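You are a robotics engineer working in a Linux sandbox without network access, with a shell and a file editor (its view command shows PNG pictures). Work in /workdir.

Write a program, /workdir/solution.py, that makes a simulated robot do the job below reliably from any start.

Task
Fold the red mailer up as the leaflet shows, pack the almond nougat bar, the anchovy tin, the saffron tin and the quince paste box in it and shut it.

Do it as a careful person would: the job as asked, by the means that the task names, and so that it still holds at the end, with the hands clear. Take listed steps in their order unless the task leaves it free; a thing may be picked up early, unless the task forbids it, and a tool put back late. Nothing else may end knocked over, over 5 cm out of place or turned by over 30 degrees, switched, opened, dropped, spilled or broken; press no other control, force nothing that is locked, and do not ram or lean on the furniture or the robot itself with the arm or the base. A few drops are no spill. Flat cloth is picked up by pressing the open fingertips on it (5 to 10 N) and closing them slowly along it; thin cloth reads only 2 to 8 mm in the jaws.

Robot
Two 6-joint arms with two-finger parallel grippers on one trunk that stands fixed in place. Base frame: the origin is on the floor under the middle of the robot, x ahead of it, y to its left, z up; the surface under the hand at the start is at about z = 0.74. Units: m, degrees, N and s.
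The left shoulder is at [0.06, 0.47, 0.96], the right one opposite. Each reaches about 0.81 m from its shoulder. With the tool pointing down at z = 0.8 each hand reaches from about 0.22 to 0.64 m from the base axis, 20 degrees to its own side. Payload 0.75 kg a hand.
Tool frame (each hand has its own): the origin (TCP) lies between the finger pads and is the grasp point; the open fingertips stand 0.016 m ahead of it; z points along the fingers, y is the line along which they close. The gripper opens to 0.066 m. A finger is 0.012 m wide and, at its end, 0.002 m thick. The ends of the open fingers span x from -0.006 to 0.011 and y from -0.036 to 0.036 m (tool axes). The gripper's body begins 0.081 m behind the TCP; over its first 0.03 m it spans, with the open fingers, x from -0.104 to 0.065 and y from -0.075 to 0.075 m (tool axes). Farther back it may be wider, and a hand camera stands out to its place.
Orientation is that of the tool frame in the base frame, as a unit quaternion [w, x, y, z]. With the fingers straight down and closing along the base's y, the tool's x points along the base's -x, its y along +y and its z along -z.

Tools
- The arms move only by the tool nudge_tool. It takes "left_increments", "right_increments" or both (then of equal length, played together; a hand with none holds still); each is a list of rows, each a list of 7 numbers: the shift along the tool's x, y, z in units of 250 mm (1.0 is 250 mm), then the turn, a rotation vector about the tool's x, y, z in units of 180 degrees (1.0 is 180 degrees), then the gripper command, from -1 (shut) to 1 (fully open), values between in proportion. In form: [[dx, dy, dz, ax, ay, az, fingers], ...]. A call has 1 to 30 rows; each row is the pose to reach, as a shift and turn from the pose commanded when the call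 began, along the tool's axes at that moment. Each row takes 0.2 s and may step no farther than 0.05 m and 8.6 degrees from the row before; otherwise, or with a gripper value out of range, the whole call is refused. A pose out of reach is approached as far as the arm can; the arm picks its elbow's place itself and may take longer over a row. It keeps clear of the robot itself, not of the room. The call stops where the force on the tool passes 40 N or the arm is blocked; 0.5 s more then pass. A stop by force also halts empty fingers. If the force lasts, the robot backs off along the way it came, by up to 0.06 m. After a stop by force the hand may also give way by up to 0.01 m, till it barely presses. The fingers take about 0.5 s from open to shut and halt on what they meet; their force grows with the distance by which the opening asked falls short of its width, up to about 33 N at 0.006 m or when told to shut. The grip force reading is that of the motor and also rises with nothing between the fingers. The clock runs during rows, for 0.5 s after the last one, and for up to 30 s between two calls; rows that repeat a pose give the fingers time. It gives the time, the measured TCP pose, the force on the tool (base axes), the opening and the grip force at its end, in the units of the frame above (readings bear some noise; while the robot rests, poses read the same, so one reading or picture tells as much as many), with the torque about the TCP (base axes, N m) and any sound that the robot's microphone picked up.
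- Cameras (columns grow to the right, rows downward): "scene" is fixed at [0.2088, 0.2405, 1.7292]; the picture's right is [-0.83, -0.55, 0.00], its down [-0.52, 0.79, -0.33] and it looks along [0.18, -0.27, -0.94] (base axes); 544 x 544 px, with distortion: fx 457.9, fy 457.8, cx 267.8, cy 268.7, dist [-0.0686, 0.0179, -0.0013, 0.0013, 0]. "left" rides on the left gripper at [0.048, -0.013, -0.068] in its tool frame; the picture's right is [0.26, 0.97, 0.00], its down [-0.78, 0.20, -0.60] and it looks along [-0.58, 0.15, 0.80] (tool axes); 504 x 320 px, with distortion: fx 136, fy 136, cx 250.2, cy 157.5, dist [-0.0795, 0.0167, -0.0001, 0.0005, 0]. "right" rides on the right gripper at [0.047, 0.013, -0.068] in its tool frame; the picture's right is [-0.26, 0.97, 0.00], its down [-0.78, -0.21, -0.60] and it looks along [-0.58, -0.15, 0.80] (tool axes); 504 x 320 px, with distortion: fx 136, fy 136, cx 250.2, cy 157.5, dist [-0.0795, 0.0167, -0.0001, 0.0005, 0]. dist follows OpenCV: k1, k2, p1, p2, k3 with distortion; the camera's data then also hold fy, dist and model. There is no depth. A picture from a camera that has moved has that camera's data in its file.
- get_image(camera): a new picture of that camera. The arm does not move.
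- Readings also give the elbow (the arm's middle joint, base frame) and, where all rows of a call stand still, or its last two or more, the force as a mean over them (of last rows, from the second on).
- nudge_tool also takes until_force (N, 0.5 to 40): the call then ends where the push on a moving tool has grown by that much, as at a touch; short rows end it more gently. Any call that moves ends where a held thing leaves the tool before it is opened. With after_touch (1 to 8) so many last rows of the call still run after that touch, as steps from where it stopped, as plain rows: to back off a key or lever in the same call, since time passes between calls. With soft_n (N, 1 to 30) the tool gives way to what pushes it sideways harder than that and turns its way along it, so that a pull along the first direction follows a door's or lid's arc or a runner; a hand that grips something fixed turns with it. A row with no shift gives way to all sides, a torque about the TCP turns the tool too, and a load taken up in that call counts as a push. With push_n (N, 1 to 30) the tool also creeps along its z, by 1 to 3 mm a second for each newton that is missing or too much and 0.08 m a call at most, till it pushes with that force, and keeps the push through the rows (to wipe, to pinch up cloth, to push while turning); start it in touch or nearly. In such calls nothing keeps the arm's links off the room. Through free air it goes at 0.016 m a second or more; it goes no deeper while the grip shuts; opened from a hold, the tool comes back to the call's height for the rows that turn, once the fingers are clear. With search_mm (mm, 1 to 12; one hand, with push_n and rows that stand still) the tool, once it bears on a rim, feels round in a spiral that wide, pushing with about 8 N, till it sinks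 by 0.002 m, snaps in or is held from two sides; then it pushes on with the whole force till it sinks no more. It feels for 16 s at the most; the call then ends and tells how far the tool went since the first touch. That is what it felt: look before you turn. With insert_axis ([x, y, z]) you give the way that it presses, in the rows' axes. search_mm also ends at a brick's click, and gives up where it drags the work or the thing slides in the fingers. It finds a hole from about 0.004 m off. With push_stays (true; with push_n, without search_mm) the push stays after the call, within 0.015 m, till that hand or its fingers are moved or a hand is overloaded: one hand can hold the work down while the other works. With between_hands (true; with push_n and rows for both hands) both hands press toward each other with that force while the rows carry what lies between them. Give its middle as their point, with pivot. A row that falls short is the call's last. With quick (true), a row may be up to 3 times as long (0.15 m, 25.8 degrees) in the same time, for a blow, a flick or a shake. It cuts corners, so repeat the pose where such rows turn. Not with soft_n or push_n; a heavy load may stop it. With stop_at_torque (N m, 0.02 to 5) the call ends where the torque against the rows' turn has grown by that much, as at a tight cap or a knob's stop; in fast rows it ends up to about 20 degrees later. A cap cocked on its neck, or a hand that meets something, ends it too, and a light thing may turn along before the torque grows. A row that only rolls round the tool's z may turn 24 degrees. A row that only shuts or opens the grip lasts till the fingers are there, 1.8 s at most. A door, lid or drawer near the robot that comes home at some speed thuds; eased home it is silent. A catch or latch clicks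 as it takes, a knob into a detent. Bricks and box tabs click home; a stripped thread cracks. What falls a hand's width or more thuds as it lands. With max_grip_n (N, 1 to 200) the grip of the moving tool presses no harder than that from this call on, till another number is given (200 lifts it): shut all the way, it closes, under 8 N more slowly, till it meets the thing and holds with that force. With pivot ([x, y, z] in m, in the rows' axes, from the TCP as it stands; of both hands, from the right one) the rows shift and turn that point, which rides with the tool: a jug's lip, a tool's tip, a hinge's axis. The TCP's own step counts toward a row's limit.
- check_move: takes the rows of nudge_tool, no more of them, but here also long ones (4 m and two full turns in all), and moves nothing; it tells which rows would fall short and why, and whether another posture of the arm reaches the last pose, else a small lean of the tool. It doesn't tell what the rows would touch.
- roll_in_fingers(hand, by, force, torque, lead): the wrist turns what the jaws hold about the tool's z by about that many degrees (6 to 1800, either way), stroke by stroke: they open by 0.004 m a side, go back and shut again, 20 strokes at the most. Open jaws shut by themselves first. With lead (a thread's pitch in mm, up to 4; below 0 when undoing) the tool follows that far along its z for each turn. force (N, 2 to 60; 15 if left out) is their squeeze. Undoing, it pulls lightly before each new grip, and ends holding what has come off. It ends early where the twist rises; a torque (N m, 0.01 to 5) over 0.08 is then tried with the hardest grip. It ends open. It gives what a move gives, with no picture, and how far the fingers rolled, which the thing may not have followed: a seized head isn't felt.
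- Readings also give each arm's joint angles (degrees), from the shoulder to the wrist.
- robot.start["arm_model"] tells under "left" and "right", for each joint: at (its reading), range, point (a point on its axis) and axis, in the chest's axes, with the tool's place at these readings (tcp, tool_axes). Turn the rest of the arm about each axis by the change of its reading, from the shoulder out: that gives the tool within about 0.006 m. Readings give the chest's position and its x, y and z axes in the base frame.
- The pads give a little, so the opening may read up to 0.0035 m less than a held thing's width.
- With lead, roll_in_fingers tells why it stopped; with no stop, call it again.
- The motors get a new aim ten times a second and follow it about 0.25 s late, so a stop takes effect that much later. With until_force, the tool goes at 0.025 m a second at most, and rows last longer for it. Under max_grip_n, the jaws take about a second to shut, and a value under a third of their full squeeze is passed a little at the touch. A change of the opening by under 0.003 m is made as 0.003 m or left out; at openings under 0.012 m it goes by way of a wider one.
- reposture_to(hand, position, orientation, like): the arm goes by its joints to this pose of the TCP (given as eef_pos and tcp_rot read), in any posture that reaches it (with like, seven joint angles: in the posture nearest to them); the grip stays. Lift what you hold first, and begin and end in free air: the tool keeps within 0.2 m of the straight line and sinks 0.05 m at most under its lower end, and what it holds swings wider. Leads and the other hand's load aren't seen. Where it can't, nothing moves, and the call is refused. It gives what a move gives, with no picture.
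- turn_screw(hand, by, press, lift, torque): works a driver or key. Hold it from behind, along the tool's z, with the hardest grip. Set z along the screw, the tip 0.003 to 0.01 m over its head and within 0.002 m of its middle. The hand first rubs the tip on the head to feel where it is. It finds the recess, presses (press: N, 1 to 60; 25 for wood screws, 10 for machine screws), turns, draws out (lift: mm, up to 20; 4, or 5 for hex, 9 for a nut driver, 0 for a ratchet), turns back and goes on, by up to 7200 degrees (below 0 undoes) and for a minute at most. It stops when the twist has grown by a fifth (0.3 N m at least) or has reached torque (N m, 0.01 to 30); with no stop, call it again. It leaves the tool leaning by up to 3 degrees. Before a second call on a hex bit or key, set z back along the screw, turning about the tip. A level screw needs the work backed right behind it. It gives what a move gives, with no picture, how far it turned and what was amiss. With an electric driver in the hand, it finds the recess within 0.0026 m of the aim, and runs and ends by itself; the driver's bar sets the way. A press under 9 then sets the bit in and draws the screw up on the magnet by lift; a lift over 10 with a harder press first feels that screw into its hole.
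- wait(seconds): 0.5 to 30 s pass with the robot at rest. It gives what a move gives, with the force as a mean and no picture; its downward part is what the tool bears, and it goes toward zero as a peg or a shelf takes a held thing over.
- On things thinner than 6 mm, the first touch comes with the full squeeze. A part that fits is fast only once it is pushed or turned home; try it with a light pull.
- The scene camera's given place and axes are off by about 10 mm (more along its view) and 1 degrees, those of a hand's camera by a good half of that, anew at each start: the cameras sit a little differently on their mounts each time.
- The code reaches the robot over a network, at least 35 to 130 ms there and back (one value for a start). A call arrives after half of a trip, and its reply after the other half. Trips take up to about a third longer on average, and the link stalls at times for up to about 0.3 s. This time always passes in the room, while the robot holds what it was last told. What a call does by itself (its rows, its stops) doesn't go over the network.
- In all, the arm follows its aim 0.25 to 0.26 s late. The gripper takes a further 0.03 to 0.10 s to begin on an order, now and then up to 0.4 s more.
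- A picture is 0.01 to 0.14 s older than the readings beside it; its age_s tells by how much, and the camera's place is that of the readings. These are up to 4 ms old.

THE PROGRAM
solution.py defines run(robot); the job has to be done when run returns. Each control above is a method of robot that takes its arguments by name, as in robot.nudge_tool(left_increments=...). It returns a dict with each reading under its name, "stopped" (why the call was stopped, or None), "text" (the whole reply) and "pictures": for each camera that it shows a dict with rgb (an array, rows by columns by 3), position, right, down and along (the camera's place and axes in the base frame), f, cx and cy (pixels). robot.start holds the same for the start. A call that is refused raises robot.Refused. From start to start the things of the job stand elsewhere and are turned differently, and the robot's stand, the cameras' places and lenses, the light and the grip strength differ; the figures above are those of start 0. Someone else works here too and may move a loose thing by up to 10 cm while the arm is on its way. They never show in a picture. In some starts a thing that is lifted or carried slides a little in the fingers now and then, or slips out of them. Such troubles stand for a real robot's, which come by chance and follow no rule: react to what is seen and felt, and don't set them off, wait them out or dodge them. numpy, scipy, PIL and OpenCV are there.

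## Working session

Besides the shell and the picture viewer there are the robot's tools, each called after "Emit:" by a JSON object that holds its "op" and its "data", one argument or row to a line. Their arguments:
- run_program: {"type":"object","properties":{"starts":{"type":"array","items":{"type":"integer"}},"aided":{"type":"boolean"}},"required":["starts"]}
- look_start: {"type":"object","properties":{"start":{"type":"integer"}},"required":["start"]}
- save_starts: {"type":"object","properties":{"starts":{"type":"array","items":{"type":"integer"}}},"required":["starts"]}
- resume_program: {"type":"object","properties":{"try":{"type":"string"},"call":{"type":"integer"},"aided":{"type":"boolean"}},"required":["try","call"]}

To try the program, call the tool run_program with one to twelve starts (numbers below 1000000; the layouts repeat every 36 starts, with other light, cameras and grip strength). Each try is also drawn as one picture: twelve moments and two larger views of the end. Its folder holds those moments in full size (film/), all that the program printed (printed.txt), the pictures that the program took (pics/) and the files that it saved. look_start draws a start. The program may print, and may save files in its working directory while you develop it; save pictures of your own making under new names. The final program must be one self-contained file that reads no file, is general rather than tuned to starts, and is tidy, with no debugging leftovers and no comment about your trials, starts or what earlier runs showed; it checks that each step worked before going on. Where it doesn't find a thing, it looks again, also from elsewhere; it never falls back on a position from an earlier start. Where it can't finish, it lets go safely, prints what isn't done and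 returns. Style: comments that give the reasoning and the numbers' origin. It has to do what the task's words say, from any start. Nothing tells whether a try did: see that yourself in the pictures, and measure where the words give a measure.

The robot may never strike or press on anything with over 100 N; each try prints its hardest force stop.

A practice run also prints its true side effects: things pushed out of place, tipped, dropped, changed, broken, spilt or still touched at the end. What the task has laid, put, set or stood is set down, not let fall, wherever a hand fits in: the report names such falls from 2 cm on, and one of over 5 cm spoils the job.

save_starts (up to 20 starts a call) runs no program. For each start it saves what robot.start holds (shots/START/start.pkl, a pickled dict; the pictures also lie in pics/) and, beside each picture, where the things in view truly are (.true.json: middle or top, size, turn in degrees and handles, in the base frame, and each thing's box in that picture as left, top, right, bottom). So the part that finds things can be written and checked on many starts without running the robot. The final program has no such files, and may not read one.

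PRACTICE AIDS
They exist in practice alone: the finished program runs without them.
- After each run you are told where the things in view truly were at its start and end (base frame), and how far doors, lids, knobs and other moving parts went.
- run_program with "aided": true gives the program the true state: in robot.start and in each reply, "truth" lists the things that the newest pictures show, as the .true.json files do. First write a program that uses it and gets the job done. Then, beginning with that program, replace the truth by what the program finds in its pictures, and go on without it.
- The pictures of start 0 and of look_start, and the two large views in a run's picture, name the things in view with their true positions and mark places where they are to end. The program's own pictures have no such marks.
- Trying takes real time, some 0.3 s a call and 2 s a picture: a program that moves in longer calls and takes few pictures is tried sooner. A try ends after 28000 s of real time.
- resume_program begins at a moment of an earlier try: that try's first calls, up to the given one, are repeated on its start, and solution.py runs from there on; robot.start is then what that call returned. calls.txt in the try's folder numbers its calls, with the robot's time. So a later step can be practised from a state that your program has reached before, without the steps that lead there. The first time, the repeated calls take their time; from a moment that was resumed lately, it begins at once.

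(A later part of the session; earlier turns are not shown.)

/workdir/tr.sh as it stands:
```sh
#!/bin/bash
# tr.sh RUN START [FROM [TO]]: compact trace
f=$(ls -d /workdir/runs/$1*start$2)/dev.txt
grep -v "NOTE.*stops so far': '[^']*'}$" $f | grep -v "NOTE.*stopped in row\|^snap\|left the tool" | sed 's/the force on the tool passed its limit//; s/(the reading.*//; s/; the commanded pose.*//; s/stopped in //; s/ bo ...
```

```bash
cd /workdir && for s in 133 135; do echo "=== $s"; ./tr.sh 053 $s | grep -v "hold_down\|peel" | sed -n '/lock_side left/,$p' | grep -v "^#.*fold_in\|^ >.*lift_flap\|^ >.*raise_flap\| drag" | cut -c1-170; done
```

```text
=== 133
#170 lock_side left t=396
  #183 lift_flap 0.428 0.172 -4 err -7 4 0 ag 0.70 LO 6/1, RFE -12/-1
  #194 survey 0.428 0.172 -4 err -8 2 -0 ag 0.79 LR 48/50, LI 2/2, RFE -12/-1
 >194 roll_flap left 
  STOP 200 row 11 (left hand):  at 40 N 
  NOTE 200 {'heard': 'click, click'}
  FAILED 200 Failed('row 11 (left hand):  at 40 N 
#200 recover t=468
  #210 survey 0.430 0.171 -5 err -8 1 1 ag 0.67 back 88/87, LFE 90/96, LBE 90/93, LO 90/53, LR 80/57, LI 99/9
#210 lock_side left t=486
 >216 roll_flap left 
  #235 survey 0.431 0.169 -5 err -7 3 0 ag 0.70 LFE 90/96, LR 81/45, LI 99/61, RFE -12/-1
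  #251 survey 0.428 0.095 -182 err -8 3 -0 ag 0.63 RFE -12/-1
  #269 survey 0.433 0.097 -186 err -8 2 1 ag 0.72 back 91/90
  #281 survey 0.428 0.095 -183 err -9 2 0 ag 0.74 
#281 lock_side right t=653
  #295 lift_flap 0.426 0.095 -182 err -6 2 -0 ag 0.84 RR 16/11, RI 2/5
  #306 survey 0.426 0.095 -183 err -7 1 1 ag 0.79 RR 44/49, RI 5/2
 >306 roll_flap right 
  NOTE 320 {'heard': 'click, click'}
  #324 survey 0.425 0.095 -182 err -7 1 -0 ag 0.80 RFE 90/94, RO 90/88, RR 79/44
  #336 survey 0.426 0.095 -183 err -9 1 0 ag 0.80 RW 87/89
  #354 survey 0.358 0.050 -6 err -6 2 0 ag 0.77 
  #375 survey 0.357 0.049 -6 TILT 1 err -9 -1 0 ag 0.69 front 90/90, LW 90/93
#375 fold_tuck_flap t=872
  #379 open_lid 0.357 0.049 -6 err -7 2 -1 ag 0.63 
  #386 survey 0.357 0.050 -7 err -7 2 1 ag 0.70 back 89/90
#386 pack_in anchovy tin t=905
  #394 anchovy 0.82 at 0.274 -0.303 168 err -6 2 -2 
  #396 anchovy 0.37 at 0.284 -0.307 88 err -10 26 -83 
  FAILED 396 Failed("the anchovy tin isn't where it was") ['pack_in:1719', 'pack:1574', 'approach:1517']
#396 recover t=930
  #404 survey 0.357 0.049 -7 err -7 3 1 ag 0.74 lid -52/-53, tuck 81/85
#404 pack_in anchovy tin t=944
 >404 look_over_table anchovy tin 
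  #411 tray 0.61 at 0.281 -0.282 80 err -3 4 0 z [0.74, 0.753] tilt 0
  #411 almond 0.93 at 0.265 -0.379 172 err -2 3 2 
  #411 anchovy 0.72 at 0.290 -0.332 172 err -4 1 1 
  #411 quince 0.69 at 0.252 -0.196 80 err -4 4 0 
  #411 saffron 0.74 at 0.334 -0.212 80 err -5 2 0 
  #416 anchovy 0.82 at 0.288 -0.333 168 err -6 0 -3 
  #418 anchovy 0.79 at 0.287 -0.332 168 err -7 1 -3 
  #425 carry 0.357 0.049 -7 err -5 3 0 ag 0.69 
  #431 anchovy 0.96 at 0.353 0.054 84 err -6 2 0 z [0.743, 0.76] tilt 0
#432 pack_in quince paste t=994
 >432 slide quince paste 
  #436 quince 0.97 at 0.249 -0.197 80 err -7 3 0 
  #438 quince 0.93 at 0.253 -0.195 80 err -3 5 0 
#442 pack_in quince paste t=1011
  #446 quince 0.19 at 0.240 -0.219 176 err -16 -19 -84 
  FAILED 446 Failed("the quince paste isn't where it was") ['pack_in:1719', 'pack:1574', 'approach:1517']
#446 recover t=1018
  #453 survey 0.357 0.049 -7 err -7 3 1 ag 0.76 
#453 pack_in quince paste t=1030
 >453 look_over_table quince paste 
  #460 tray 0.69 at 0.281 -0.282 80 err -3 4 0 z [0.74, 0.753] tilt 0
  #460 almond 0.93 at 0.263 -0.379 172 err -4 3 2 
  #460 quince 0.68 at 0.249 -0.197 80 err -7 3 0 
  #460 saffron 0.72 at 0.332 -0.212 80 err -7 2 0 
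 >460 slide quince paste 
  #465 quince 0.97 at 0.249 -0.197 80 err -7 3 0 
  #467 quince 0.96 at 0.251 -0.195 80 err -5 5 0 
#471 pack_in quince paste t=1070
  #475 quince 0.18 at 0.237 -0.219 0 err -19 -19 -80 
  FAILED 475 Failed("the quince paste isn't where it was") ['pack_in:1719', 'pack:1574', 'approach:1517']
#475 recover t=1076
  #482 survey 0.357 0.049 -7 err -7 3 1 ag 0.75 
#482 pack_in quince paste t=1088
 >482 look_over_table quince paste 
  #489 tray 0.62 at 0.281 -0.286 80 err -3 0 0 z [0.74, 0.753] tilt 0
  #489 almond 0.94 at 0.263 -0.380 172 err -4 2 2 
  #489 quince 0.65 at 0.251 -0.198 80 err -5 2 0 
  #489 saffron 0.71 at 0.334 -0.212 80 err -5 2 0 
 >489 slide quince paste 
  #494 quince 0.96 at 0.249 -0.197 80 err -7 3 0 
  #496 quince 0.93 at 0.253 -0.195 80 err -3 5 0 
RESULT limit ('pack_in', 'quince paste box') t 1128.0
real 5775 cpu 94
=== 135
#182 lock_side left t=414
  #195 lift_flap 0.419 0.180 -3 err 4 -5 -0 ag 0.71 LO 3/3, LR 6/1, RFE -11/-0
  #206 survey 0.420 0.180 -3 err 4 -8 -1 ag 0.74 LR 51/52, LI 2/3, RFE -11/-0
 >206 roll_flap left 
  NOTE 217 {'heard': 'click, click'}
  #221 survey 0.421 0.179 -3 err 3 -8 -1 ag 0.60 LFE 90/95, LO 90/88, LR 80/80, RFE -11/-0
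  #237 survey 0.415 0.106 -181 err 3 -5 -1 ag 0.48 RFE -11/-0
  #240 survey 0.415 0.106 -181 err 2 -6 -2 ag 0.50 RFE -11/-0
  #243 survey 0.415 0.106 -181 err 3 -6 -1 ag 0.52 RFE -11/-0
  #261 survey 0.418 0.107 -183 err 3 -7 -1 ag 0.78 back 91/90, RFE -11/-0
  #273 survey 0.413 0.106 -181 err 1 -9 -1 ag 0.79 front 90/90
#273 lock_side right t=625
  #286 lift_flap 0.412 0.106 -180 err 4 -6 -1 ag 0.79 RR 16/9
  #297 survey 0.412 0.107 -181 err 3 -9 -1 ag 0.70 RR 46/52, RI 3/0
 >297 roll_flap right 
  NOTE 308 {'heard': 'click, click'}
  #312 survey 0.413 0.108 -181 err 2 -9 -1 ag 0.76 RO 90/87, RR 80/80
  #325 survey 0.416 0.109 -183 err 1 -9 -0 ag 0.87 RW 91/90
  #343 survey 0.347 0.060 -4 err 3 -7 1 ag 0.66 RI 99/100
  #361 survey 0.345 0.060 -3 err 2 -8 -0 ag 0.86 LW 90/91
#361 fold_tuck_flap t=834
  #365 open_lid 0.345 0.060 -3 err 2 -6 -1 ag 0.56 
  #372 survey 0.345 0.061 -3 err 3 -8 -0 ag 0.73 back 90/90
#372 pack_in anchovy tin t=866
  #380 anchovy 0.90 at 0.293 -0.228 168 err -1 -4 0 
  #382 anchovy 0.91 at 0.295 -0.229 168 err 1 -5 0 
  #389 carry 0.345 0.060 -3 err 4 -5 -1 ag 0.76 lid -50/-50, tuck 81/83
  #395 anchovy 0.95 at 0.350 0.059 88 err 3 -6 1 z [0.743, 0.76] tilt 0
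#396 pack_in quince paste t=914
  #400 quince 0.96 at 0.311 -0.336 76 err -3 -6 -2 
  #402 quince 0.96 at 0.312 -0.334 76 err -2 -4 -2 
  #409 carry 0.345 0.060 -3 err 4 -4 -1 ag 0.76 
  #415 quince 0.94 at 0.352 0.087 84 err 3 -2 -3 z [0.76, 0.777] tilt 0
#416 pack_in saffron tin t=941
 >416 slide saffron tin 
  #420 saffron 0.89 at 0.232 -0.316 76 err 0 -4 -2 
  #422 saffron 0.85 at 0.232 -0.316 76 err 0 -4 -2 
#426 pack_in saffron tin t=956
  #430 saffron 0.80 at 0.231 -0.314 76 err -1 -2 -2 
  #432 saffron 0.54 at 0.231 -0.316 76 err -1 -4 -2 
  #439 carry 0.345 0.060 -3 err 4 -6 -1 ag 0.72 
  #445 saffron 0.58 at 0.348 0.023 88 err 1 -5 0 z [0.76, 0.776] tilt 0
#446 pack_in almond nougat bar t=984
  #450 almond 0.95 at 0.311 -0.152 168 err 0 -5 0 
  #452 almond 0.23 at 0.314 -0.160 80 err 14 43 -89 
  FAILED 452 Failed("the almond nougat bar isn't where it was") ['pack_in:1719', 'pack:1574', 'approach:1517']
#452 recover t=991
  #460 survey 0.345 0.060 -3 err 3 -7 -1 ag 0.73 
#460 pack_in almond nougat bar t=1006
 >460 look_over_table almond nougat bar 
  #467 tray 0.88 at 0.295 -0.245 76 err 5 -2 -2 z [0.74, 0.753] tilt 0
  #467 almond 0.78 at 0.304 -0.205 168 err 4 -2 -1 
  #472 almond 0.96 at 0.300 -0.206 168 err 0 -3 -1 
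  #474 almond 0.94 at 0.299 -0.207 168 err -1 -4 -1 
  #481 carry 0.345 0.060 -3 err 4 -5 -1 ag 0.76 
  #487 almond 0.95 at 0.350 0.065 88 err 2 -2 1 z [0.777, 0.794] tilt 0
#488 close_up t=1055
  #509 survey 0.334 0.061 -4 err 0 -6 -1 ag 0.64 back 91/90, lid 91/88, tuck 88/90
#509 finish t=1102
RESULT [] t 1112.0
real 6175 cpu 98
```

```bash
cd /workdir && cat p/40_mailer.py p/50_view.py
```

```text
# ---------------------------------------------------------------- the mailer's shape
# Mailer axes: origin under the middle of its floor, x toward the lid, y left, z up.
# Outlines and creases are in mm, measured on the flat blank.

def mirrored(half):
    return half + [(x, -y) for x, y in half[::-1]]


def blank():
    """name: (parent, a point of the crease, direction from the crease into the panel, outline)"""
    panels = {
        "floor": (None, (0, 0), (1, 0), mirrored([(-59, 94.9), (-59, 98.3), (59, 98.3), (59, 94.9)])),
        "front": ("floor", (-59, 0), (-1, 0), mirrored([(-106.5, 3), (-109, 7.5), (-113, 10), (-116.2, 10.5),
                                                        (-116.2, 94.9), (-59, 94.9)])),
        "back": ("floor", (59, 0), (1, 0), mirrored([(59, 94.9), (116.2, 94.9), (117, 87.1)])),
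        "lid": ("back", (117, 0), (1, 0), mirrored([(117, 87.1), (231, 87.1), (231.6, 81.7)])),
        "tuck": ("lid", (231.6, 0), (1, 0), mirrored([(231.6, 81.7), (265, 81.7), (272, 80.3), (277.5, 76.5),
                                                      (281.4, 70.6), (282.8, 63.7)])),
    }
    ear = [(61, 94.9), (61, 146), (65, 149.7), (97.8, 149.7), (111, 126), (114, 94.9)]
    wing = [(119, 87.1), (124.5, 102.5), (135.3, 115.7), (150.5, 127), (167.4, 135.8), (207, 135.8), (223, 87.1)]
    for side, s in (("left", 1), ("right", -1)):
        for name, parent, crease, outline in (
                ("front ear", "front", 94.9, [(-x, y) for x, y in ear]),
                ("back ear", "back", 94.9, ear),
                ("wing", "lid", 87.1, wing),
                ("outer", "floor", 98.3, [(-59, 98.3), (-59, 156.3), (59, 156.3), (59, 98.3)]),
                ("rim", side + " outer", 156.3, [(-55.5, 156.3), (-55.3, 163), (55.3, 163), (55.5, 156.3)]),
                ("inner", side + " rim", 163, [(-55.3, 163), (-53.6, 218.7), (53.6, 218.7), (55.3, 163)])):
            panels[f"{side} {name}"] = parent, (0, s * crease), (0, s), [(x, s * y) for x, y in outline]
    return panels


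PANELS = blank()
NAMES = list(PANELS)
GRID, GRID_ORIGIN = 0.25, vec(-125, -230)   # mm: cell and corner of the map of the blank


def panel_map():
    """Which panel (its number + 1) lies at each cell of the flat blank."""
    cells = np.zeros((1680, 1840), np.uint8)
    fill = lambda outline, value: cv2.fillPoly(
        cells, [np.round((np.array(outline) - GRID_ORIGIN)[:, ::-1] / GRID * 16).astype(np.int32)], value, shift=4)
    for i, name in enumerate(NAMES):
        fill(PANELS[name][3], i + 1)
    for sx in (1, -1):
        for sy in (1, -1):      # the slots that the tabs click into
            fill([(sx * x, sy * y) for x, y in ((18.5, 88.9), (18.5, 93.7), (43, 93.7), (43, 88.9))], 0)
    return cells


PANEL_MAP = panel_map()


def panel_at(flat):
    cell = np.round((flat[..., :2] / MM - GRID_ORIGIN) / GRID).clip(0, vec(*PANEL_MAP.shape) - 1).astype(int)
    return PANEL_MAP[cell[..., 0], cell[..., 1]].astype(int) - 1


def edge_samples():
    """Points every 4 mm along the panels' outlines, their directions, and their panels."""
    points, directions, owners = [], [], []
    for i, name in enumerate(NAMES):
        outline = np.array([(x, y, 0) for x, y in PANELS[name][3]]) * MM
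        for a, b in zip(outline, np.roll(outline, -1, 0)):
            count = int(np.linalg.norm(b - a) / (4 * MM))
            for part in (np.arange(count) + 0.5) / max(count, 1):
                point = a + (b - a) * part
                beside = panel_at(point + np.outer([1, -1], np.cross(unit(b - a), Z)) * 0.6 * MM)
                if beside.max() == i or beside.min() < 0:   # a crease is sampled once only
                    points.append(point)
                    directions.append(unit(b - a))
                    owners.append(i)
    return np.array(points), np.array(directions), np.array(owners)


EDGE_POINTS, EDGE_DIRECTIONS, EDGE_OWNERS = edge_samples()
CORNERS = np.array([(x, y, 0) for name in NAMES for x, y in PANELS[name][3]]) * MM
CORNER_OWNERS = np.array([i for i, name in enumerate(NAMES) for _ in PANELS[name][3]])
CORNER_ENDS = np.cumsum(np.bincount(CORNER_OWNERS))


def carries(crease, panel):
    return panel is not None and (panel == crease or carries(crease, PANELS[panel][0]))


CARRIES = np.array([[carries(crease, panel) for crease in NAMES] for panel in NAMES])


class Mailer:
    """Where the mailer lies and how far each crease is folded (degrees, 0 is flat)."""

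    def __init__(self, x, y, yaw):
        self.place = vec(x, y, yaw)
        self.folds = dict.fromkeys(NAMES[1:], 0.0)

    def copy(self, **folds):
        other = Mailer(*self.place)
        other.folds = {**self.folds, **folds}
        return other

    @property
    def axes(self):
        return about(Z, self.place[2])

    def point(self, x, y, z):
        """Base-frame position of a point given in mailer axes (mm)."""
        return vec(*self.place[:2], TABLE) + self.axes @ vec(x, y, z) * MM

    def frames(self):
        """For each panel: rotation and shift from the flat blank to the base frame, and its crease."""
        out = {"floor": (self.axes, self.point(0, 0, CARD / MM / 2), self.point(0, 0, 0), Z)}
        for name in NAMES[1:]:
            parent, on, into, _ = PANELS[name]
            R, t = out[parent][:2]
            on, axis = vec(*on, 0) * MM, vec(into[1], -into[0], 0)
            turned = R @ rotation(axis * np.radians(self.folds[name]))
            out[name] = turned, t + R @ on - turned @ on, t + R @ on, R @ axis
        return [np.array(part) for part in zip(*out.values())]

    def corners(self):
        turns, shifts = self.frames()[:2]
        return np.einsum("nij,nj->ni", turns[CORNER_OWNERS], CORNERS) + shifts[CORNER_OWNERS]

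    def on_panel(self, name, flat, R):
        """Base-frame position and orientation of a pose given on the flat blank (mm)."""
        turn, shift = (part[NAMES.index(name)] for part in self.frames()[:2])
        return turn @ vec(*flat) * MM + shift, turn @ R

    def touches(self, points, margin=0.004):
        """Whether any of the points is this near to a panel."""
        for i, (R, t) in enumerate(zip(*self.frames()[:2])):
            flat = (points - t) @ R
            if (panel_at(flat[np.abs(flat[:, 2]) < margin]) == i).any():
                return True
        return False

    def cast(self, eye, rays):
        """What rays meet: 1 for a red face, 0 for a brown cut edge or nothing; and how far off."""
        red, depth = np.zeros(rays.shape[:-1]), np.full(rays.shape[:-1], np.inf)
        for i, (R, t) in enumerate(zip(*self.frames()[:2])):
            start, along = (eye - t) @ R, rays @ R
            slope = np.where(np.abs(along[..., 2]) < 1e-6, 1e-6, along[..., 2])
            for face, level in ((0, -1), (0, 0), (1, 1)):
                far = (level * np.sign(start[2]) * CARD / 2 - start[2]) / slope
                hit = (panel_at(start + along * far[..., None]) == i) & (far > 0) & (far < depth + face * 0.5 * MM)
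                red[hit], depth[hit] = face, far[hit]
        return red, depth


# ---------------------------------------------------------------- seeing the mailer

class View:
    """A picture and the pose of its camera (R: columns right, down, along; eye: its place)."""

    def __init__(self, picture):
        self.rgb = picture["rgb"]
        self.R = squared_up(np.column_stack([picture["right"], picture["down"], picture["along"]]))
        self.eye = np.array(picture["position"], float)
        self.lens = np.array([[picture["f"], 0, picture["cx"]], [0, picture["fy"], picture["cy"]], [0, 0, 1]])
        self.dist = np.array(picture["dist"], float)
        colour = cv2.GaussianBlur(self.rgb.astype(np.float32), (0, 0), 0.6) + 6
        r, g, b = np.moveaxis(colour, -1, 0)
        # Wood, greys and white have green halfway between red and blue; the board has far less.
        red = 3 * (r - 2 * g + b) / (r + g + b)
        bright = colour.max(-1)
        board = red[(red > 0.3) & (bright > 70)]
        self.red = np.clip(red / (np.median(board) if len(board) > 200 else 0.6), 0, 1)
        self.dark = (bright < 48) | ((bright < 85) & (self.red < 0.6) & (r - b < 0.25 * r))     # the grippers
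        grey = np.ptp(colour, axis=-1) < 0.12 * bright                                          # the arms
        votes = np.where(self.dark | grey, -0.05, np.clip(2 * self.red - 1, -1, 1)).astype(np.float32)
        self.votes = cv2.resize(votes, None, fx=0.5, fy=0.5, interpolation=cv2.INTER_AREA)
        self.votes /= max(np.maximum(self.votes, 0).sum(), 1500)
        self.lab = cv2.cvtColor(colour / 261, cv2.COLOR_RGB2Lab)
        self.lab_layers = cv2.split(self.lab)
        self.free = np.pad(np.ones(np.array(red.shape) - 6, np.float32), 3)     # where the hand's own fingers aren't

    def mask_fingers(self, p, R, opening):
        """Mark the two wedges that the fingers of the camera's own hand cover."""
        for side in (1, -1):
            corners = np.array([(10, 0, 18), (10, 4, 18), (-4, -1, 18), (14, 16, 0), (-12, -1, 0)]) * vec(1, side, 1) * MM
            *tip, outer, inner = self.project(p + (corners + Y * side * opening / 2) @ R.T)
            wedge = np.array([*tip, tip[1] + 40 * (outer - tip[1]), tip[2] + 40 * (inner - tip[2])])
            cv2.fillConvexPoly(self.free, cv2.convexHull(np.round(wedge).astype(np.int32)), 0)

    def project(self, points):
        local = (points - self.eye) @ self.R
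        x, y = np.moveaxis(local[..., :2] / np.maximum(local[..., 2:], 1e-3), -1, 0)
        k1, k2, p1, p2, _ = self.dist
        r2 = x * x + y * y
        radial = 1 + k1 * r2 + k2 * r2 * r2
        bent = np.stack([x * radial + 2 * p1 * x * y + p2 * (r2 + 2 * x * x),
                         y * radial + 2 * p2 * x * y + p1 * (r2 + 2 * y * y)], -1)
        return bent * self.lens.diagonal()[:2] + self.lens[:2, 2]

    def rays(self, pixels):
        flat = cv2.undistortPointsIter(pixels.reshape(-1, 1, 2).astype(float), self.lens, self.dist, None, None,
                                       (cv2.TERM_CRITERIA_COUNT, 12, 0)).reshape(pixels.shape)
        rays = np.concatenate([flat, np.ones_like(flat[..., :1])], -1) @ self.R.T
        return rays / np.linalg.norm(rays, axis=-1, keepdims=True)

    def inside(self, pixels, margin=0):
        return ((pixels >= margin) & (pixels <= vec(*self.red.shape[::-1]) - 1 - margin)).all(-1)

    def sample(self, image, pixels):
        return ndimage.map_coordinates(np.asarray(image, np.float32), [pixels[..., 1], pixels[..., 0]], order=1, mode="nearest")

    def shift(self, twist):
        self.eye, self.R = self.eye + twist[:3], rotation(twist[3:]) @ self.R

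    def overlap(self, corners):
        """How much red, less other things, lies within the outlines of these panels; in units of the red in view."""
        mask = np.zeros(self.votes.shape, np.uint8)
        local = (corners - self.eye) @ self.R
        # The lens model holds only within the picture, so far-off corners are drawn in to its border.
        local[:, 2] = np.maximum(local[:, 2], np.linalg.norm(local[:, :2], axis=1) / 2.6)
        pixels = np.round(((self.project(local @ self.R.T + self.eye) + 0.5) / 2 - 0.5) * 16).astype(np.int32)
        for outline in np.split(pixels, CORNER_ENDS[:-1]):
            cv2.fillPoly(mask, [outline], 1, shift=4)
        return cv2.mean(self.votes, mask)[0] * cv2.countNonZero(mask)

    def match(self, mailer, reach):
        """Look for the mailer's edges up to `reach` pixels from where the model has them.

        Across each edge the model's profile of redness is slid along the picture's. Gives, for
        the edges that should show, their panel, whether they were found, by how many pixels
        they are off, their place, and how their picture moves as that place does."""
        turns, shifts = mailer.frames()[:2]
        points = np.einsum("nij,nj->ni", turns[EDGE_OWNERS], EDGE_POINTS) + shifts[EDGE_OWNERS]
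        pixels = self.project(points)
        keep = self.inside(pixels, 4) & ((points - self.eye) @ self.R[:, 2] > 0.02)
        points, pixels, owners = points[keep], pixels[keep], EDGE_OWNERS[keep]
        if not keep.any():
            return owners, np.zeros(0, bool), np.zeros(0), points, points
        moves = np.stack([self.project(points + axis * 1e-4) - pixels for axis in (X, Y, Z)], -1) / 1e-4
        along = np.einsum("nij,njk,nk->ni", moves, turns[owners], EDGE_DIRECTIONS[keep])
        across = along[:, ::-1] * vec(1, -1) / (np.linalg.norm(along, axis=1, keepdims=True) + 1e-9)
        line = lambda half: pixels[:, None] + across[:, None] * np.arange(-half, half + 0.01, 0.25)[:, None]
        red, depth = mailer.cast(self.eye, self.rays(line(4.5)))
        open_view = depth[:, 16:21].max(1) > np.linalg.norm(points - self.eye, axis=1) - 6 * MM
        profile = ndimage.gaussian_filter1d(red, 3.6, axis=1, mode="nearest")
        slide = lambda image: np.lib.stride_tricks.sliding_window_view(self.sample(image, line(4.5 + reach)), 37, axis=1)
        cost = ((slide(self.red) - profile[:, None]) ** 2).mean(-1) / (profile.var(1, keepdims=True) + 0.004)
        offsets = np.linspace(-reach, reach, cost.shape[1])
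        hidden = slide(self.dark).mean(-1) > 0.12
        best = (cost + hidden * 9 + 0.15 * (offsets / reach) ** 2).argmin(1).clip(1, len(offsets) - 2)
        before, least, after = (cost[np.arange(len(best)), best + i] for i in (-1, 0, 1))
        off = offsets[best] + (0.125 * (before - after) / np.maximum(before - 2 * least + after, 1e-6)).clip(-0.25, 0.25)
        found = (least < 0.55) & (least <= np.minimum(before, after) + 0.01) & ~hidden[np.arange(len(best)), best]
        shows = open_view & (np.ptp(profile, axis=1) > 0.45) & (found | ~hidden[:, len(offsets) // 2])
        return [part[shows] for part in (owners, found, off, points, np.einsum("ni,nij->nj", across, moves))]


def fit_outline(mailer, views, place_spread, fold_spreads):
    """Coarse fit: try steps of shrinking size, and keep those that lay the model over more red."""
    spreads = np.r_[place_spread, list(fold_spreads.values())]
    start = np.r_[mailer.place, [mailer.folds[name] for name in fold_spreads]]

    def score(x):
        values = start + x * spreads
        mailer.place = values[:3]
        mailer.folds.update(zip(fold_spreads, values[3:]))
        corners = mailer.corners()
        return sum(view.overlap(corners) for view in views) - 0.002 * x @ x

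    x, random = np.zeros(len(start)), np.random.default_rng(0)
    best = score(x)
    for size in np.geomspace(1, 0.08, 10):
        for step in np.vstack([np.eye(len(x)), random.normal(size=(len(x), len(x))) / np.sqrt(len(x))]) * size:
            for sign in (1, -1):
                while (tried := score(x + sign * step)) > best:
                    x, best = x + sign * step, tried
    return score(x)


def fit(mailer, views, place_spread, fold_spreads, reaches=(8, 5, 3, 2)):
    """Move the model and the cameras so that its edges meet those in the pictures.

    place_spread (m, m, degrees), fold_spreads (degrees by crease) and each view's `spread`
    (m, radians) say how far each may be off beforehand. Returns, by panel, how many edge
    points should show and how many were met, and the information matrix of the unknowns."""
    free = [NAMES.index(name) for name in fold_spreads]
    spreads = np.r_[place_spread, list(fold_spreads.values()), np.concatenate([np.repeat(v.spread, 3) for v in views])]
    moved = np.zeros(len(spreads))
    for reach in reaches:
        _, _, pivots, axes = mailer.frames()
        rows, misses, shown, met = [], [], np.zeros(len(NAMES)), np.zeros(len(NAMES))
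        for i, view in enumerate(views):
            owners, found, off, points, gains = view.match(mailer, reach)
            np.add.at(shown, owners, 1)
            np.add.at(met, owners[found & (np.abs(off) < 1.5)], 1)
            owners, off, points, gains = owners[found], off[found], points[found], gains[found]
            J = np.zeros((len(off), len(spreads)))
            J[:, :2] = gains[:, :2]
            for column, crease in enumerate([0] + free, 2):
                J[:, column] = (np.cross(axes[crease], points - pivots[crease]) * gains).sum(1) \
                    * CARRIES[owners, crease] * np.pi / 180
            first = 3 + len(free) + 6 * i
            J[:, first:first + 6] = -np.c_[gains, np.cross(points - view.eye, gains)]
            rows.append(J * spreads)
            misses.append(off)
        J, miss, step = np.vstack(rows), np.concatenate(misses), np.zeros(len(spreads))
        for scale in np.geomspace(reach, max(0.5, reach / 6), 8):
            # Neighbouring points err together, so each counts as no better than a pixel.
            weights = 1 / (1 + ((miss - J @ step) / scale) ** 2) ** 2 / max(1, reach / 3) ** 2
            information = J.T @ (J * weights[:, None]) + np.eye(len(spreads))
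            step = np.linalg.solve(information, J.T @ (miss * weights) - moved)
        moved += step
        step = step * spreads
        mailer.place += step[:3]
        for name, change in zip(fold_spreads, step[3:]):
            mailer.folds[name] += change
        for view, twist in zip(views, step[3 + len(free):].reshape(-1, 6)):
            view.shift(twist)
    return shown, met, information / np.outer(spreads + 1e-12, spreads + 1e-12)


class Fit:
    """The mailer's model fitted to some pictures, and how well they bear it out."""

    def __init__(self, mailer, views, folds, moved):
        self.mailer, views = mailer.copy(), [copy.copy(view) for view in views]
        overlap = fit_outline(self.mailer, views, (moved, moved, moved * 400), folds)
        shown, met, _ = fit(self.mailer, views, (0.004, 0.004, 2), {name: max(3, spread / 2) for name, spread in folds.items()},
                            (9, 6, 4, 2, 2))
        # The share of edges found is about 0.75 for a panel that is where the model has it, and 0.25 otherwise.
        self.agreement = met.sum() / max(shown.sum(), 60)
        self.support = dict(zip(NAMES, met / np.maximum(shown, 12)))
        self.score = met.sum() - shown.sum() / 2 + 500 * overlap


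def search_around(mailer, views):
    """A copy of the model at the place within 14 cm and 60 degrees where it covers the most red."""
    corners = (mailer.corners() - mailer.point(0, 0, 0)) @ mailer.axes
    shifts = np.arange(-7, 8) * 0.02

    def covered(place):
        moved = corners @ about(Z, place[2]).T + vec(*place[:2], TABLE)
        return sum(view.overlap(moved) for view in views)

    found = mailer.copy()
    found.place = max((mailer.place + vec(x, y, yaw) for x in shifts for y in shifts for yaw in range(-60, 61, 15)), key=covered)
    return found
```

```bash
cd /workdir && cat p/60_watch.py; cat pv.py; sed -n 1,200p src/a45.py
```

```text
class Watcher(Mover):
    """Keeps track of the mailer, and learns the arms' and cameras' errors from pictures of it."""

    def __init__(self, robot):
        super().__init__(robot)
        self.mailer = None
        self.fixed = set()      # the creases that locked tabs hold at known angles
        self.agreement = 0.0    # the share of the model's edges that the last pictures showed
        self.scene = None       # place and axes of the scene camera, once fitted

    def view(self, arm=None):
        """A new picture from a hand, or from the scene camera."""
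        name = arm.name if arm else "scene"
        view = View(self.robot.get_image(camera=name)["pictures"][name])
        if arm:
            view.eye, view.R = arm.camera(arm.joints(self.reply))
            view.mask_fingers(*self.where(arm), self.reply[name + "_grip_width"])
        elif self.scene:
            view.eye, view.R = self.scene
        view.spread = (0.0007, 0.003) if arm else (0.001, 0.002)
        return view

    def park(self, *arms):
        """Hands high and to their own sides, where they hide little."""
        places = {arm: vec(0.30, np.sign(arm.shoulder[1]) * 0.42, 1.0) for arm in arms}
        self.travel({arm: (p, arm.natural(p, 0), 1) for arm, p in places.items()})

    def find_blank(self, views):
        """Rough place of the flat blank: slide its shape over the red seen on the table's plane."""
        cell = 0.005
        xs, ys = np.arange(0, 0.85, cell), np.arange(-0.5, 0.75, cell)
        plane = np.stack([*np.meshgrid(xs, ys, indexing="ij"), np.full((len(xs), len(ys)), TABLE)], -1)
        votes = np.zeros(plane.shape[:2], np.float32)
        for view in views:
            pixels = view.project(plane)
            seen = view.inside(pixels) & ((plane - view.eye) @ view.R[:, 2] > 0.05)
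            votes += seen * (1 - view.sample(view.dark, pixels)) * (view.sample(view.red, pixels) - 0.3)
        span = np.arange(-60, 61) * cell
        around = np.stack([*np.meshgrid(span, span, indexing="ij"), np.zeros((121, 121))], -1)
        best = 0, None
        for yaw in range(-45, 46, 3):
            shape = (panel_at(around @ about(Z, yaw)) >= 0).astype(np.float32)
            score = cv2.filter2D(votes, -1, shape * 2 - cv2.dilate(shape, np.ones((9, 9))), borderType=cv2.BORDER_CONSTANT)
            i, j = np.unravel_index(score.argmax(), score.shape)
            best = max(best, (score[i, j] / shape.sum(), Mailer(xs[i], ys[j], yaw)), key=lambda pair: pair[0])
        return best[1] if best[0] > 0.2 else None

    def calibrate(self):
        """Picture the flat blank from varied postures, and fit each arm's errors to what is seen."""
        # Each shot: place over the blank (m), and the tool's tilt, roll and lean (degrees).
        shots = {self.left: [(-0.02, 0, 0.20, 0, -40, 0), (-0.02, 0.10, 0.12, 10, 0, 20), (0, -0.08, 0.12, 20, -70, 0),
                             (0, 0, 0.14, 10, -90, -30), (0.03, 0.16, 0.10, -10, 10, -35), (0.06, 0.08, 0.11, -20, 90, 0),
                             (0.04, 0.10, 0.10, 0, 130, 25), (0, 0, 0.07, 0, 0, 0)],
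                 self.right: [(0, -0.20, 0.20, 15, 0, 0), (0, -0.22, 0.12, 15, -120, 0), (0.03, -0.20, 0.10, 10, -40, 25),
                              (0.04, -0.25, 0.15, 5, 20, -25), (0.04, -0.16, 0.12, 20, 80, 0), (0, -0.14, 0.13, 25, 150, 0),
                              (0, -0.10, 0.08, 20, 0, 0)]}
        seen = []
        for arm, poses in shots.items():
            for x, y, z, tilt, roll, lean in poses:
                p = vec(max(self.mailer.place[0] + x, 0.3), self.mailer.place[1] + y, TABLE + z)
                self.travel({arm: (p, self.reachable(arm, p, tilt, roll, lean), 1)})
                view = self.view(arm)
                view.spread = 0.02, 0.06
                shown, met, information = fit(self.mailer, [view], (0, 0, 0), {}, (22, 15, 9, 5, 3, 2, 2))
                if met.sum() > max(80, 0.45 * shown.sum()):
                    spread = np.linalg.inv(information[3:, 3:]) + np.diag([0.0005 ** 2] * 3 + [0.0015 ** 2] * 3)
                    seen.append((arm, arm.joints(self.reply), view, np.linalg.cholesky(np.linalg.inv(spread)).T))
                    misfit = self.fit_errors(seen)
            self.park(arm)
        return len(seen) >= 12 and misfit < 2.5

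    def fit_errors(self, seen):
        """Fit the arms' errors and the blank's place to the camera poses found. Returns the misfit."""
        arms, middle = (self.left, self.right), self.mailer.point(0, 0, 0)
        # Joints read up to some degrees wrong, and the cameras sit up to a centimetre off.
        spreads = np.r_[0.02, 0.02, 0.05, np.tile(np.repeat([0.02, 0.04, 0.002, 0.005, 0.008, 0.012], [3, 3, 3, 2, 3, 3]), 2)]

        def moved(view, x):
            turn = rotation(Z * x[2])
            return middle + vec(*x[:2], 0) + turn @ (view.eye - middle), turn @ view.R

        def misses(x):
            parts = [x / spreads]
            for arm, q, view, weights in seen:
                (eye, R), (true_eye, true_R) = arm.camera(q, x[3:].reshape(2, -1)[arms.index(arm)]), moved(view, x)
                parts.append(weights @ np.r_[eye - true_eye, rotvec(R @ true_R.T)])
            return np.concatenate(parts)

        x = np.r_[0, 0, 0, self.left.errors, self.right.errors]
        for _ in range(2):
            miss = misses(x)
            J = np.column_stack([misses(x + step) - miss for step in np.eye(len(x)) * 1e-4]) / 1e-4
            x = x - np.linalg.lstsq(J, miss, rcond=None)[0]
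        misfit = np.mean(misses(x)[len(x):] ** 2)
        self.left.errors, self.right.errors = x[3:].reshape(2, -1)
        self.mailer.place += vec(*x[:2], np.degrees(x[2]))
        for _, _, view, _ in seen:
            view.eye, view.R = moved(view, x)
        return misfit

    def reachable(self, arm, p, tilt, roll=0.0, lean=0.0, point=np.zeros(3)):
        """The natural orientation, tilted further if the tool's `point` can't reach p otherwise."""
        for more in range(0, 61, 4):
            R = arm.natural(p, tilt + more, roll, lean)
            q = arm.posture(p - R @ point - Z * 0.01, R)
            if q is not None and q[1] < arm.limits[1, 1] - 0.07:
                return R
        raise Failed(f"the {arm.name} hand can't reach {p.round(3)}")

    def settle_in(self):
        """Find the blank and calibrate on it; again if it has been moved meanwhile."""
        for arm in (self.left, self.right):
            self.take_over(arm, arm.aim)
        views = [View(picture) for picture in self.robot.start["pictures"].values()]
        for _ in range(3):
            self.mailer = self.find_blank(views)
            self.park(self.right) if self.mailer else self.park(self.left, self.right)
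            if self.mailer and self.calibrate():
                view = self.view()
                view.spread = 0.012, 0.018
                fit(self.mailer, [view], (0, 0, 0), {}, (14, 8, 5, 3, 2, 2))
                self.scene = view.eye, view.R
                return
            self.left.errors, self.right.errors = np.zeros((2, 17))
            views = [self.view(), self.view(self.left), self.view(self.right)]
        raise Failed("the flat mailer wasn't found")

    def look(self, arms, folds=None, moved=0.005, otherwise=(), anywhere=False):
        """Update the mailer from new pictures (None among `arms` is the scene camera).

        `folds` and `moved` tell how far creases (degrees) and the place (m) may be from the model's.
        `otherwise` lists the angles that a step leaves when it goes wrong. They are tried unless the
        pictures bear the model out, and with `anywhere`, so are other places."""
        views = [self.view(arm) for arm in arms]
        loose = {name: 3 for name, angle in self.mailer.folds.items() if abs(angle) > 3}
        spreads = {name: spread for name, spread in {**loose, **(folds or {})}.items() if name not in self.fixed}

        def explained(mailer, moved):
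            fits = [Fit(mailer, views, spreads, moved)]
            if any(fits[0].support[name] < 0.55 for state in otherwise for name in state if "rim" not in name):
                fits += [Fit(mailer.copy(**state), views, spreads, moved) for state in otherwise]
            return max(fits, key=lambda one: one.score)

        best = explained(self.mailer, moved)
        if anywhere and best.agreement < 0.55:
            best = max(best, explained(search_around(self.mailer, views), 0.015), key=lambda one: one.score)
        self.agreement = best.agreement
        if best.agreement < 0.35 and not anywhere:
            raise Failed("the mailer isn't where it was")
        self.mailer = best.mailer
#!/usr/bin/env python3
"""pv.py RUN[_START] [-o] calls... [RUN2_START calls...] -> v/a.png; -o overlays the model of the next state"""
exec(open('/workdir/src/a2.py').read())
ims=[]; ov='-o' in sys.argv; L=None
for i,a in enumerate(x for x in sys.argv[1:] if x!='-o'):
    if i==0 or '_' in a: L=LOG(a); tag=a; continue
    e=[x for x in L if x['n']==int(a)][0]
    for c,p in PICS(e).items():
        im=p['rgb'].copy(); v=View(p)
        if ov:
            v=views(L,e['n'])[0]; nxt=[x['n'] for x in L if x['n']>=e['n'] and x['state']]; k=e['n']
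            while k+1<=L[-1]['n'] and [x for x in L if x['n']==k+1][0]['kind']=='get_image': k+=1
            im=overlay(v,state(L,k).mailer,1)
        if c=='scene':
            m=e['T'].get('red mailer'); u=v.project(np.array(m['centre'])+vec(0.03,0,.03)) if m else vec(272,272)
            x=int(np.clip(u[0]-126,0,544-252)); y=int(np.clip(u[1]-80,0,544-160)); im=cv2.resize(im[y:y+160,x:x+252],None,fx=2,fy=2,interpolation=cv2.INTER_CUBIC)
        cv2.putText(im,f"{tag} {e['n']} {c}",(4,16),0,0.55,(255,255,0),2); ims.append(im)
sv('a',grid(ims,3 if len(ims) not in(2,4) else 2) if len(ims)>1 else ims[0])
exec(open('/workdir/src/a2.py').read())
def calls(run,a,z,pt=TIP,arm='left'):
    L=LOG(run)
    for e in L:
        if a<=e['n']<=z and 'left_eef_pos' in e['r'] and e['kind']!='get_image':
            b=state(L,e['n']); A=getattr(b,arm); w=e['r'][arm+'_grip_width']
            p,R=b.where(A); o=b.mailer.point(0,0,0); ax=b.mailer.axes
            f=lambda q:(ax.T@(p+R@q-o)/MM).round(1)
            print(e['n'],e['kind'][:5],'w %.1f'%(w*1e3),'gf %.0f'%e['r'][arm+'_gripper_force'],'+',f(pad(1,w)),'-',f(pad(-1,w)),'z',(ax.T@R[:,2]).round(2),'F',(ax.T@np.array(e['r'][arm+'_wrist_force'])).round(),e['r'].get('heard',''),(e['r'].get('stopped') or '')[:40])
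def tr(run,a,z,keys):
    L=LOG(run); last=None
    for e in L:
        if a<=e['n']<=z:
            T=e['T']; row=[round(T['red mailer '+TN[k]]['now'],1) if 'red mailer '+TN[k] in T else None for k in keys]
            m=T['red mailer']; row+=[round(m['centre'][0],3),round(m['centre'][1],3),round((m['yaw']+90+270)%360-270),m['tilt']]
            if row!=last: print(e['n'],e['kind'][:5],e['kw'].get('camera',''),' '.join(f'{short(k)} {v}' for k,v in zip(keys+['x','y','yaw','tilt'],row)))
            last=row
LS=['left outer','left rim','left inner','back','front','left back ear','left front ear']
RS=[k.replace('left','right') for k in LS]
def walls(T):
    m=T['red mailer']; ax=about(Z,m['yaw']+90); out=[]
    for w,k in WALLS.items():
        vals=[]
        for sd in('left','right'):
            a=ax.T@np.array(T[f'red mailer {sd} {w} ear']['axis']); a*=np.sign(a[2]) or 1
            vals.append(round(np.degrees(np.arctan2(a[2],a[0]*k))))
        out.append(vals)
    return out
```

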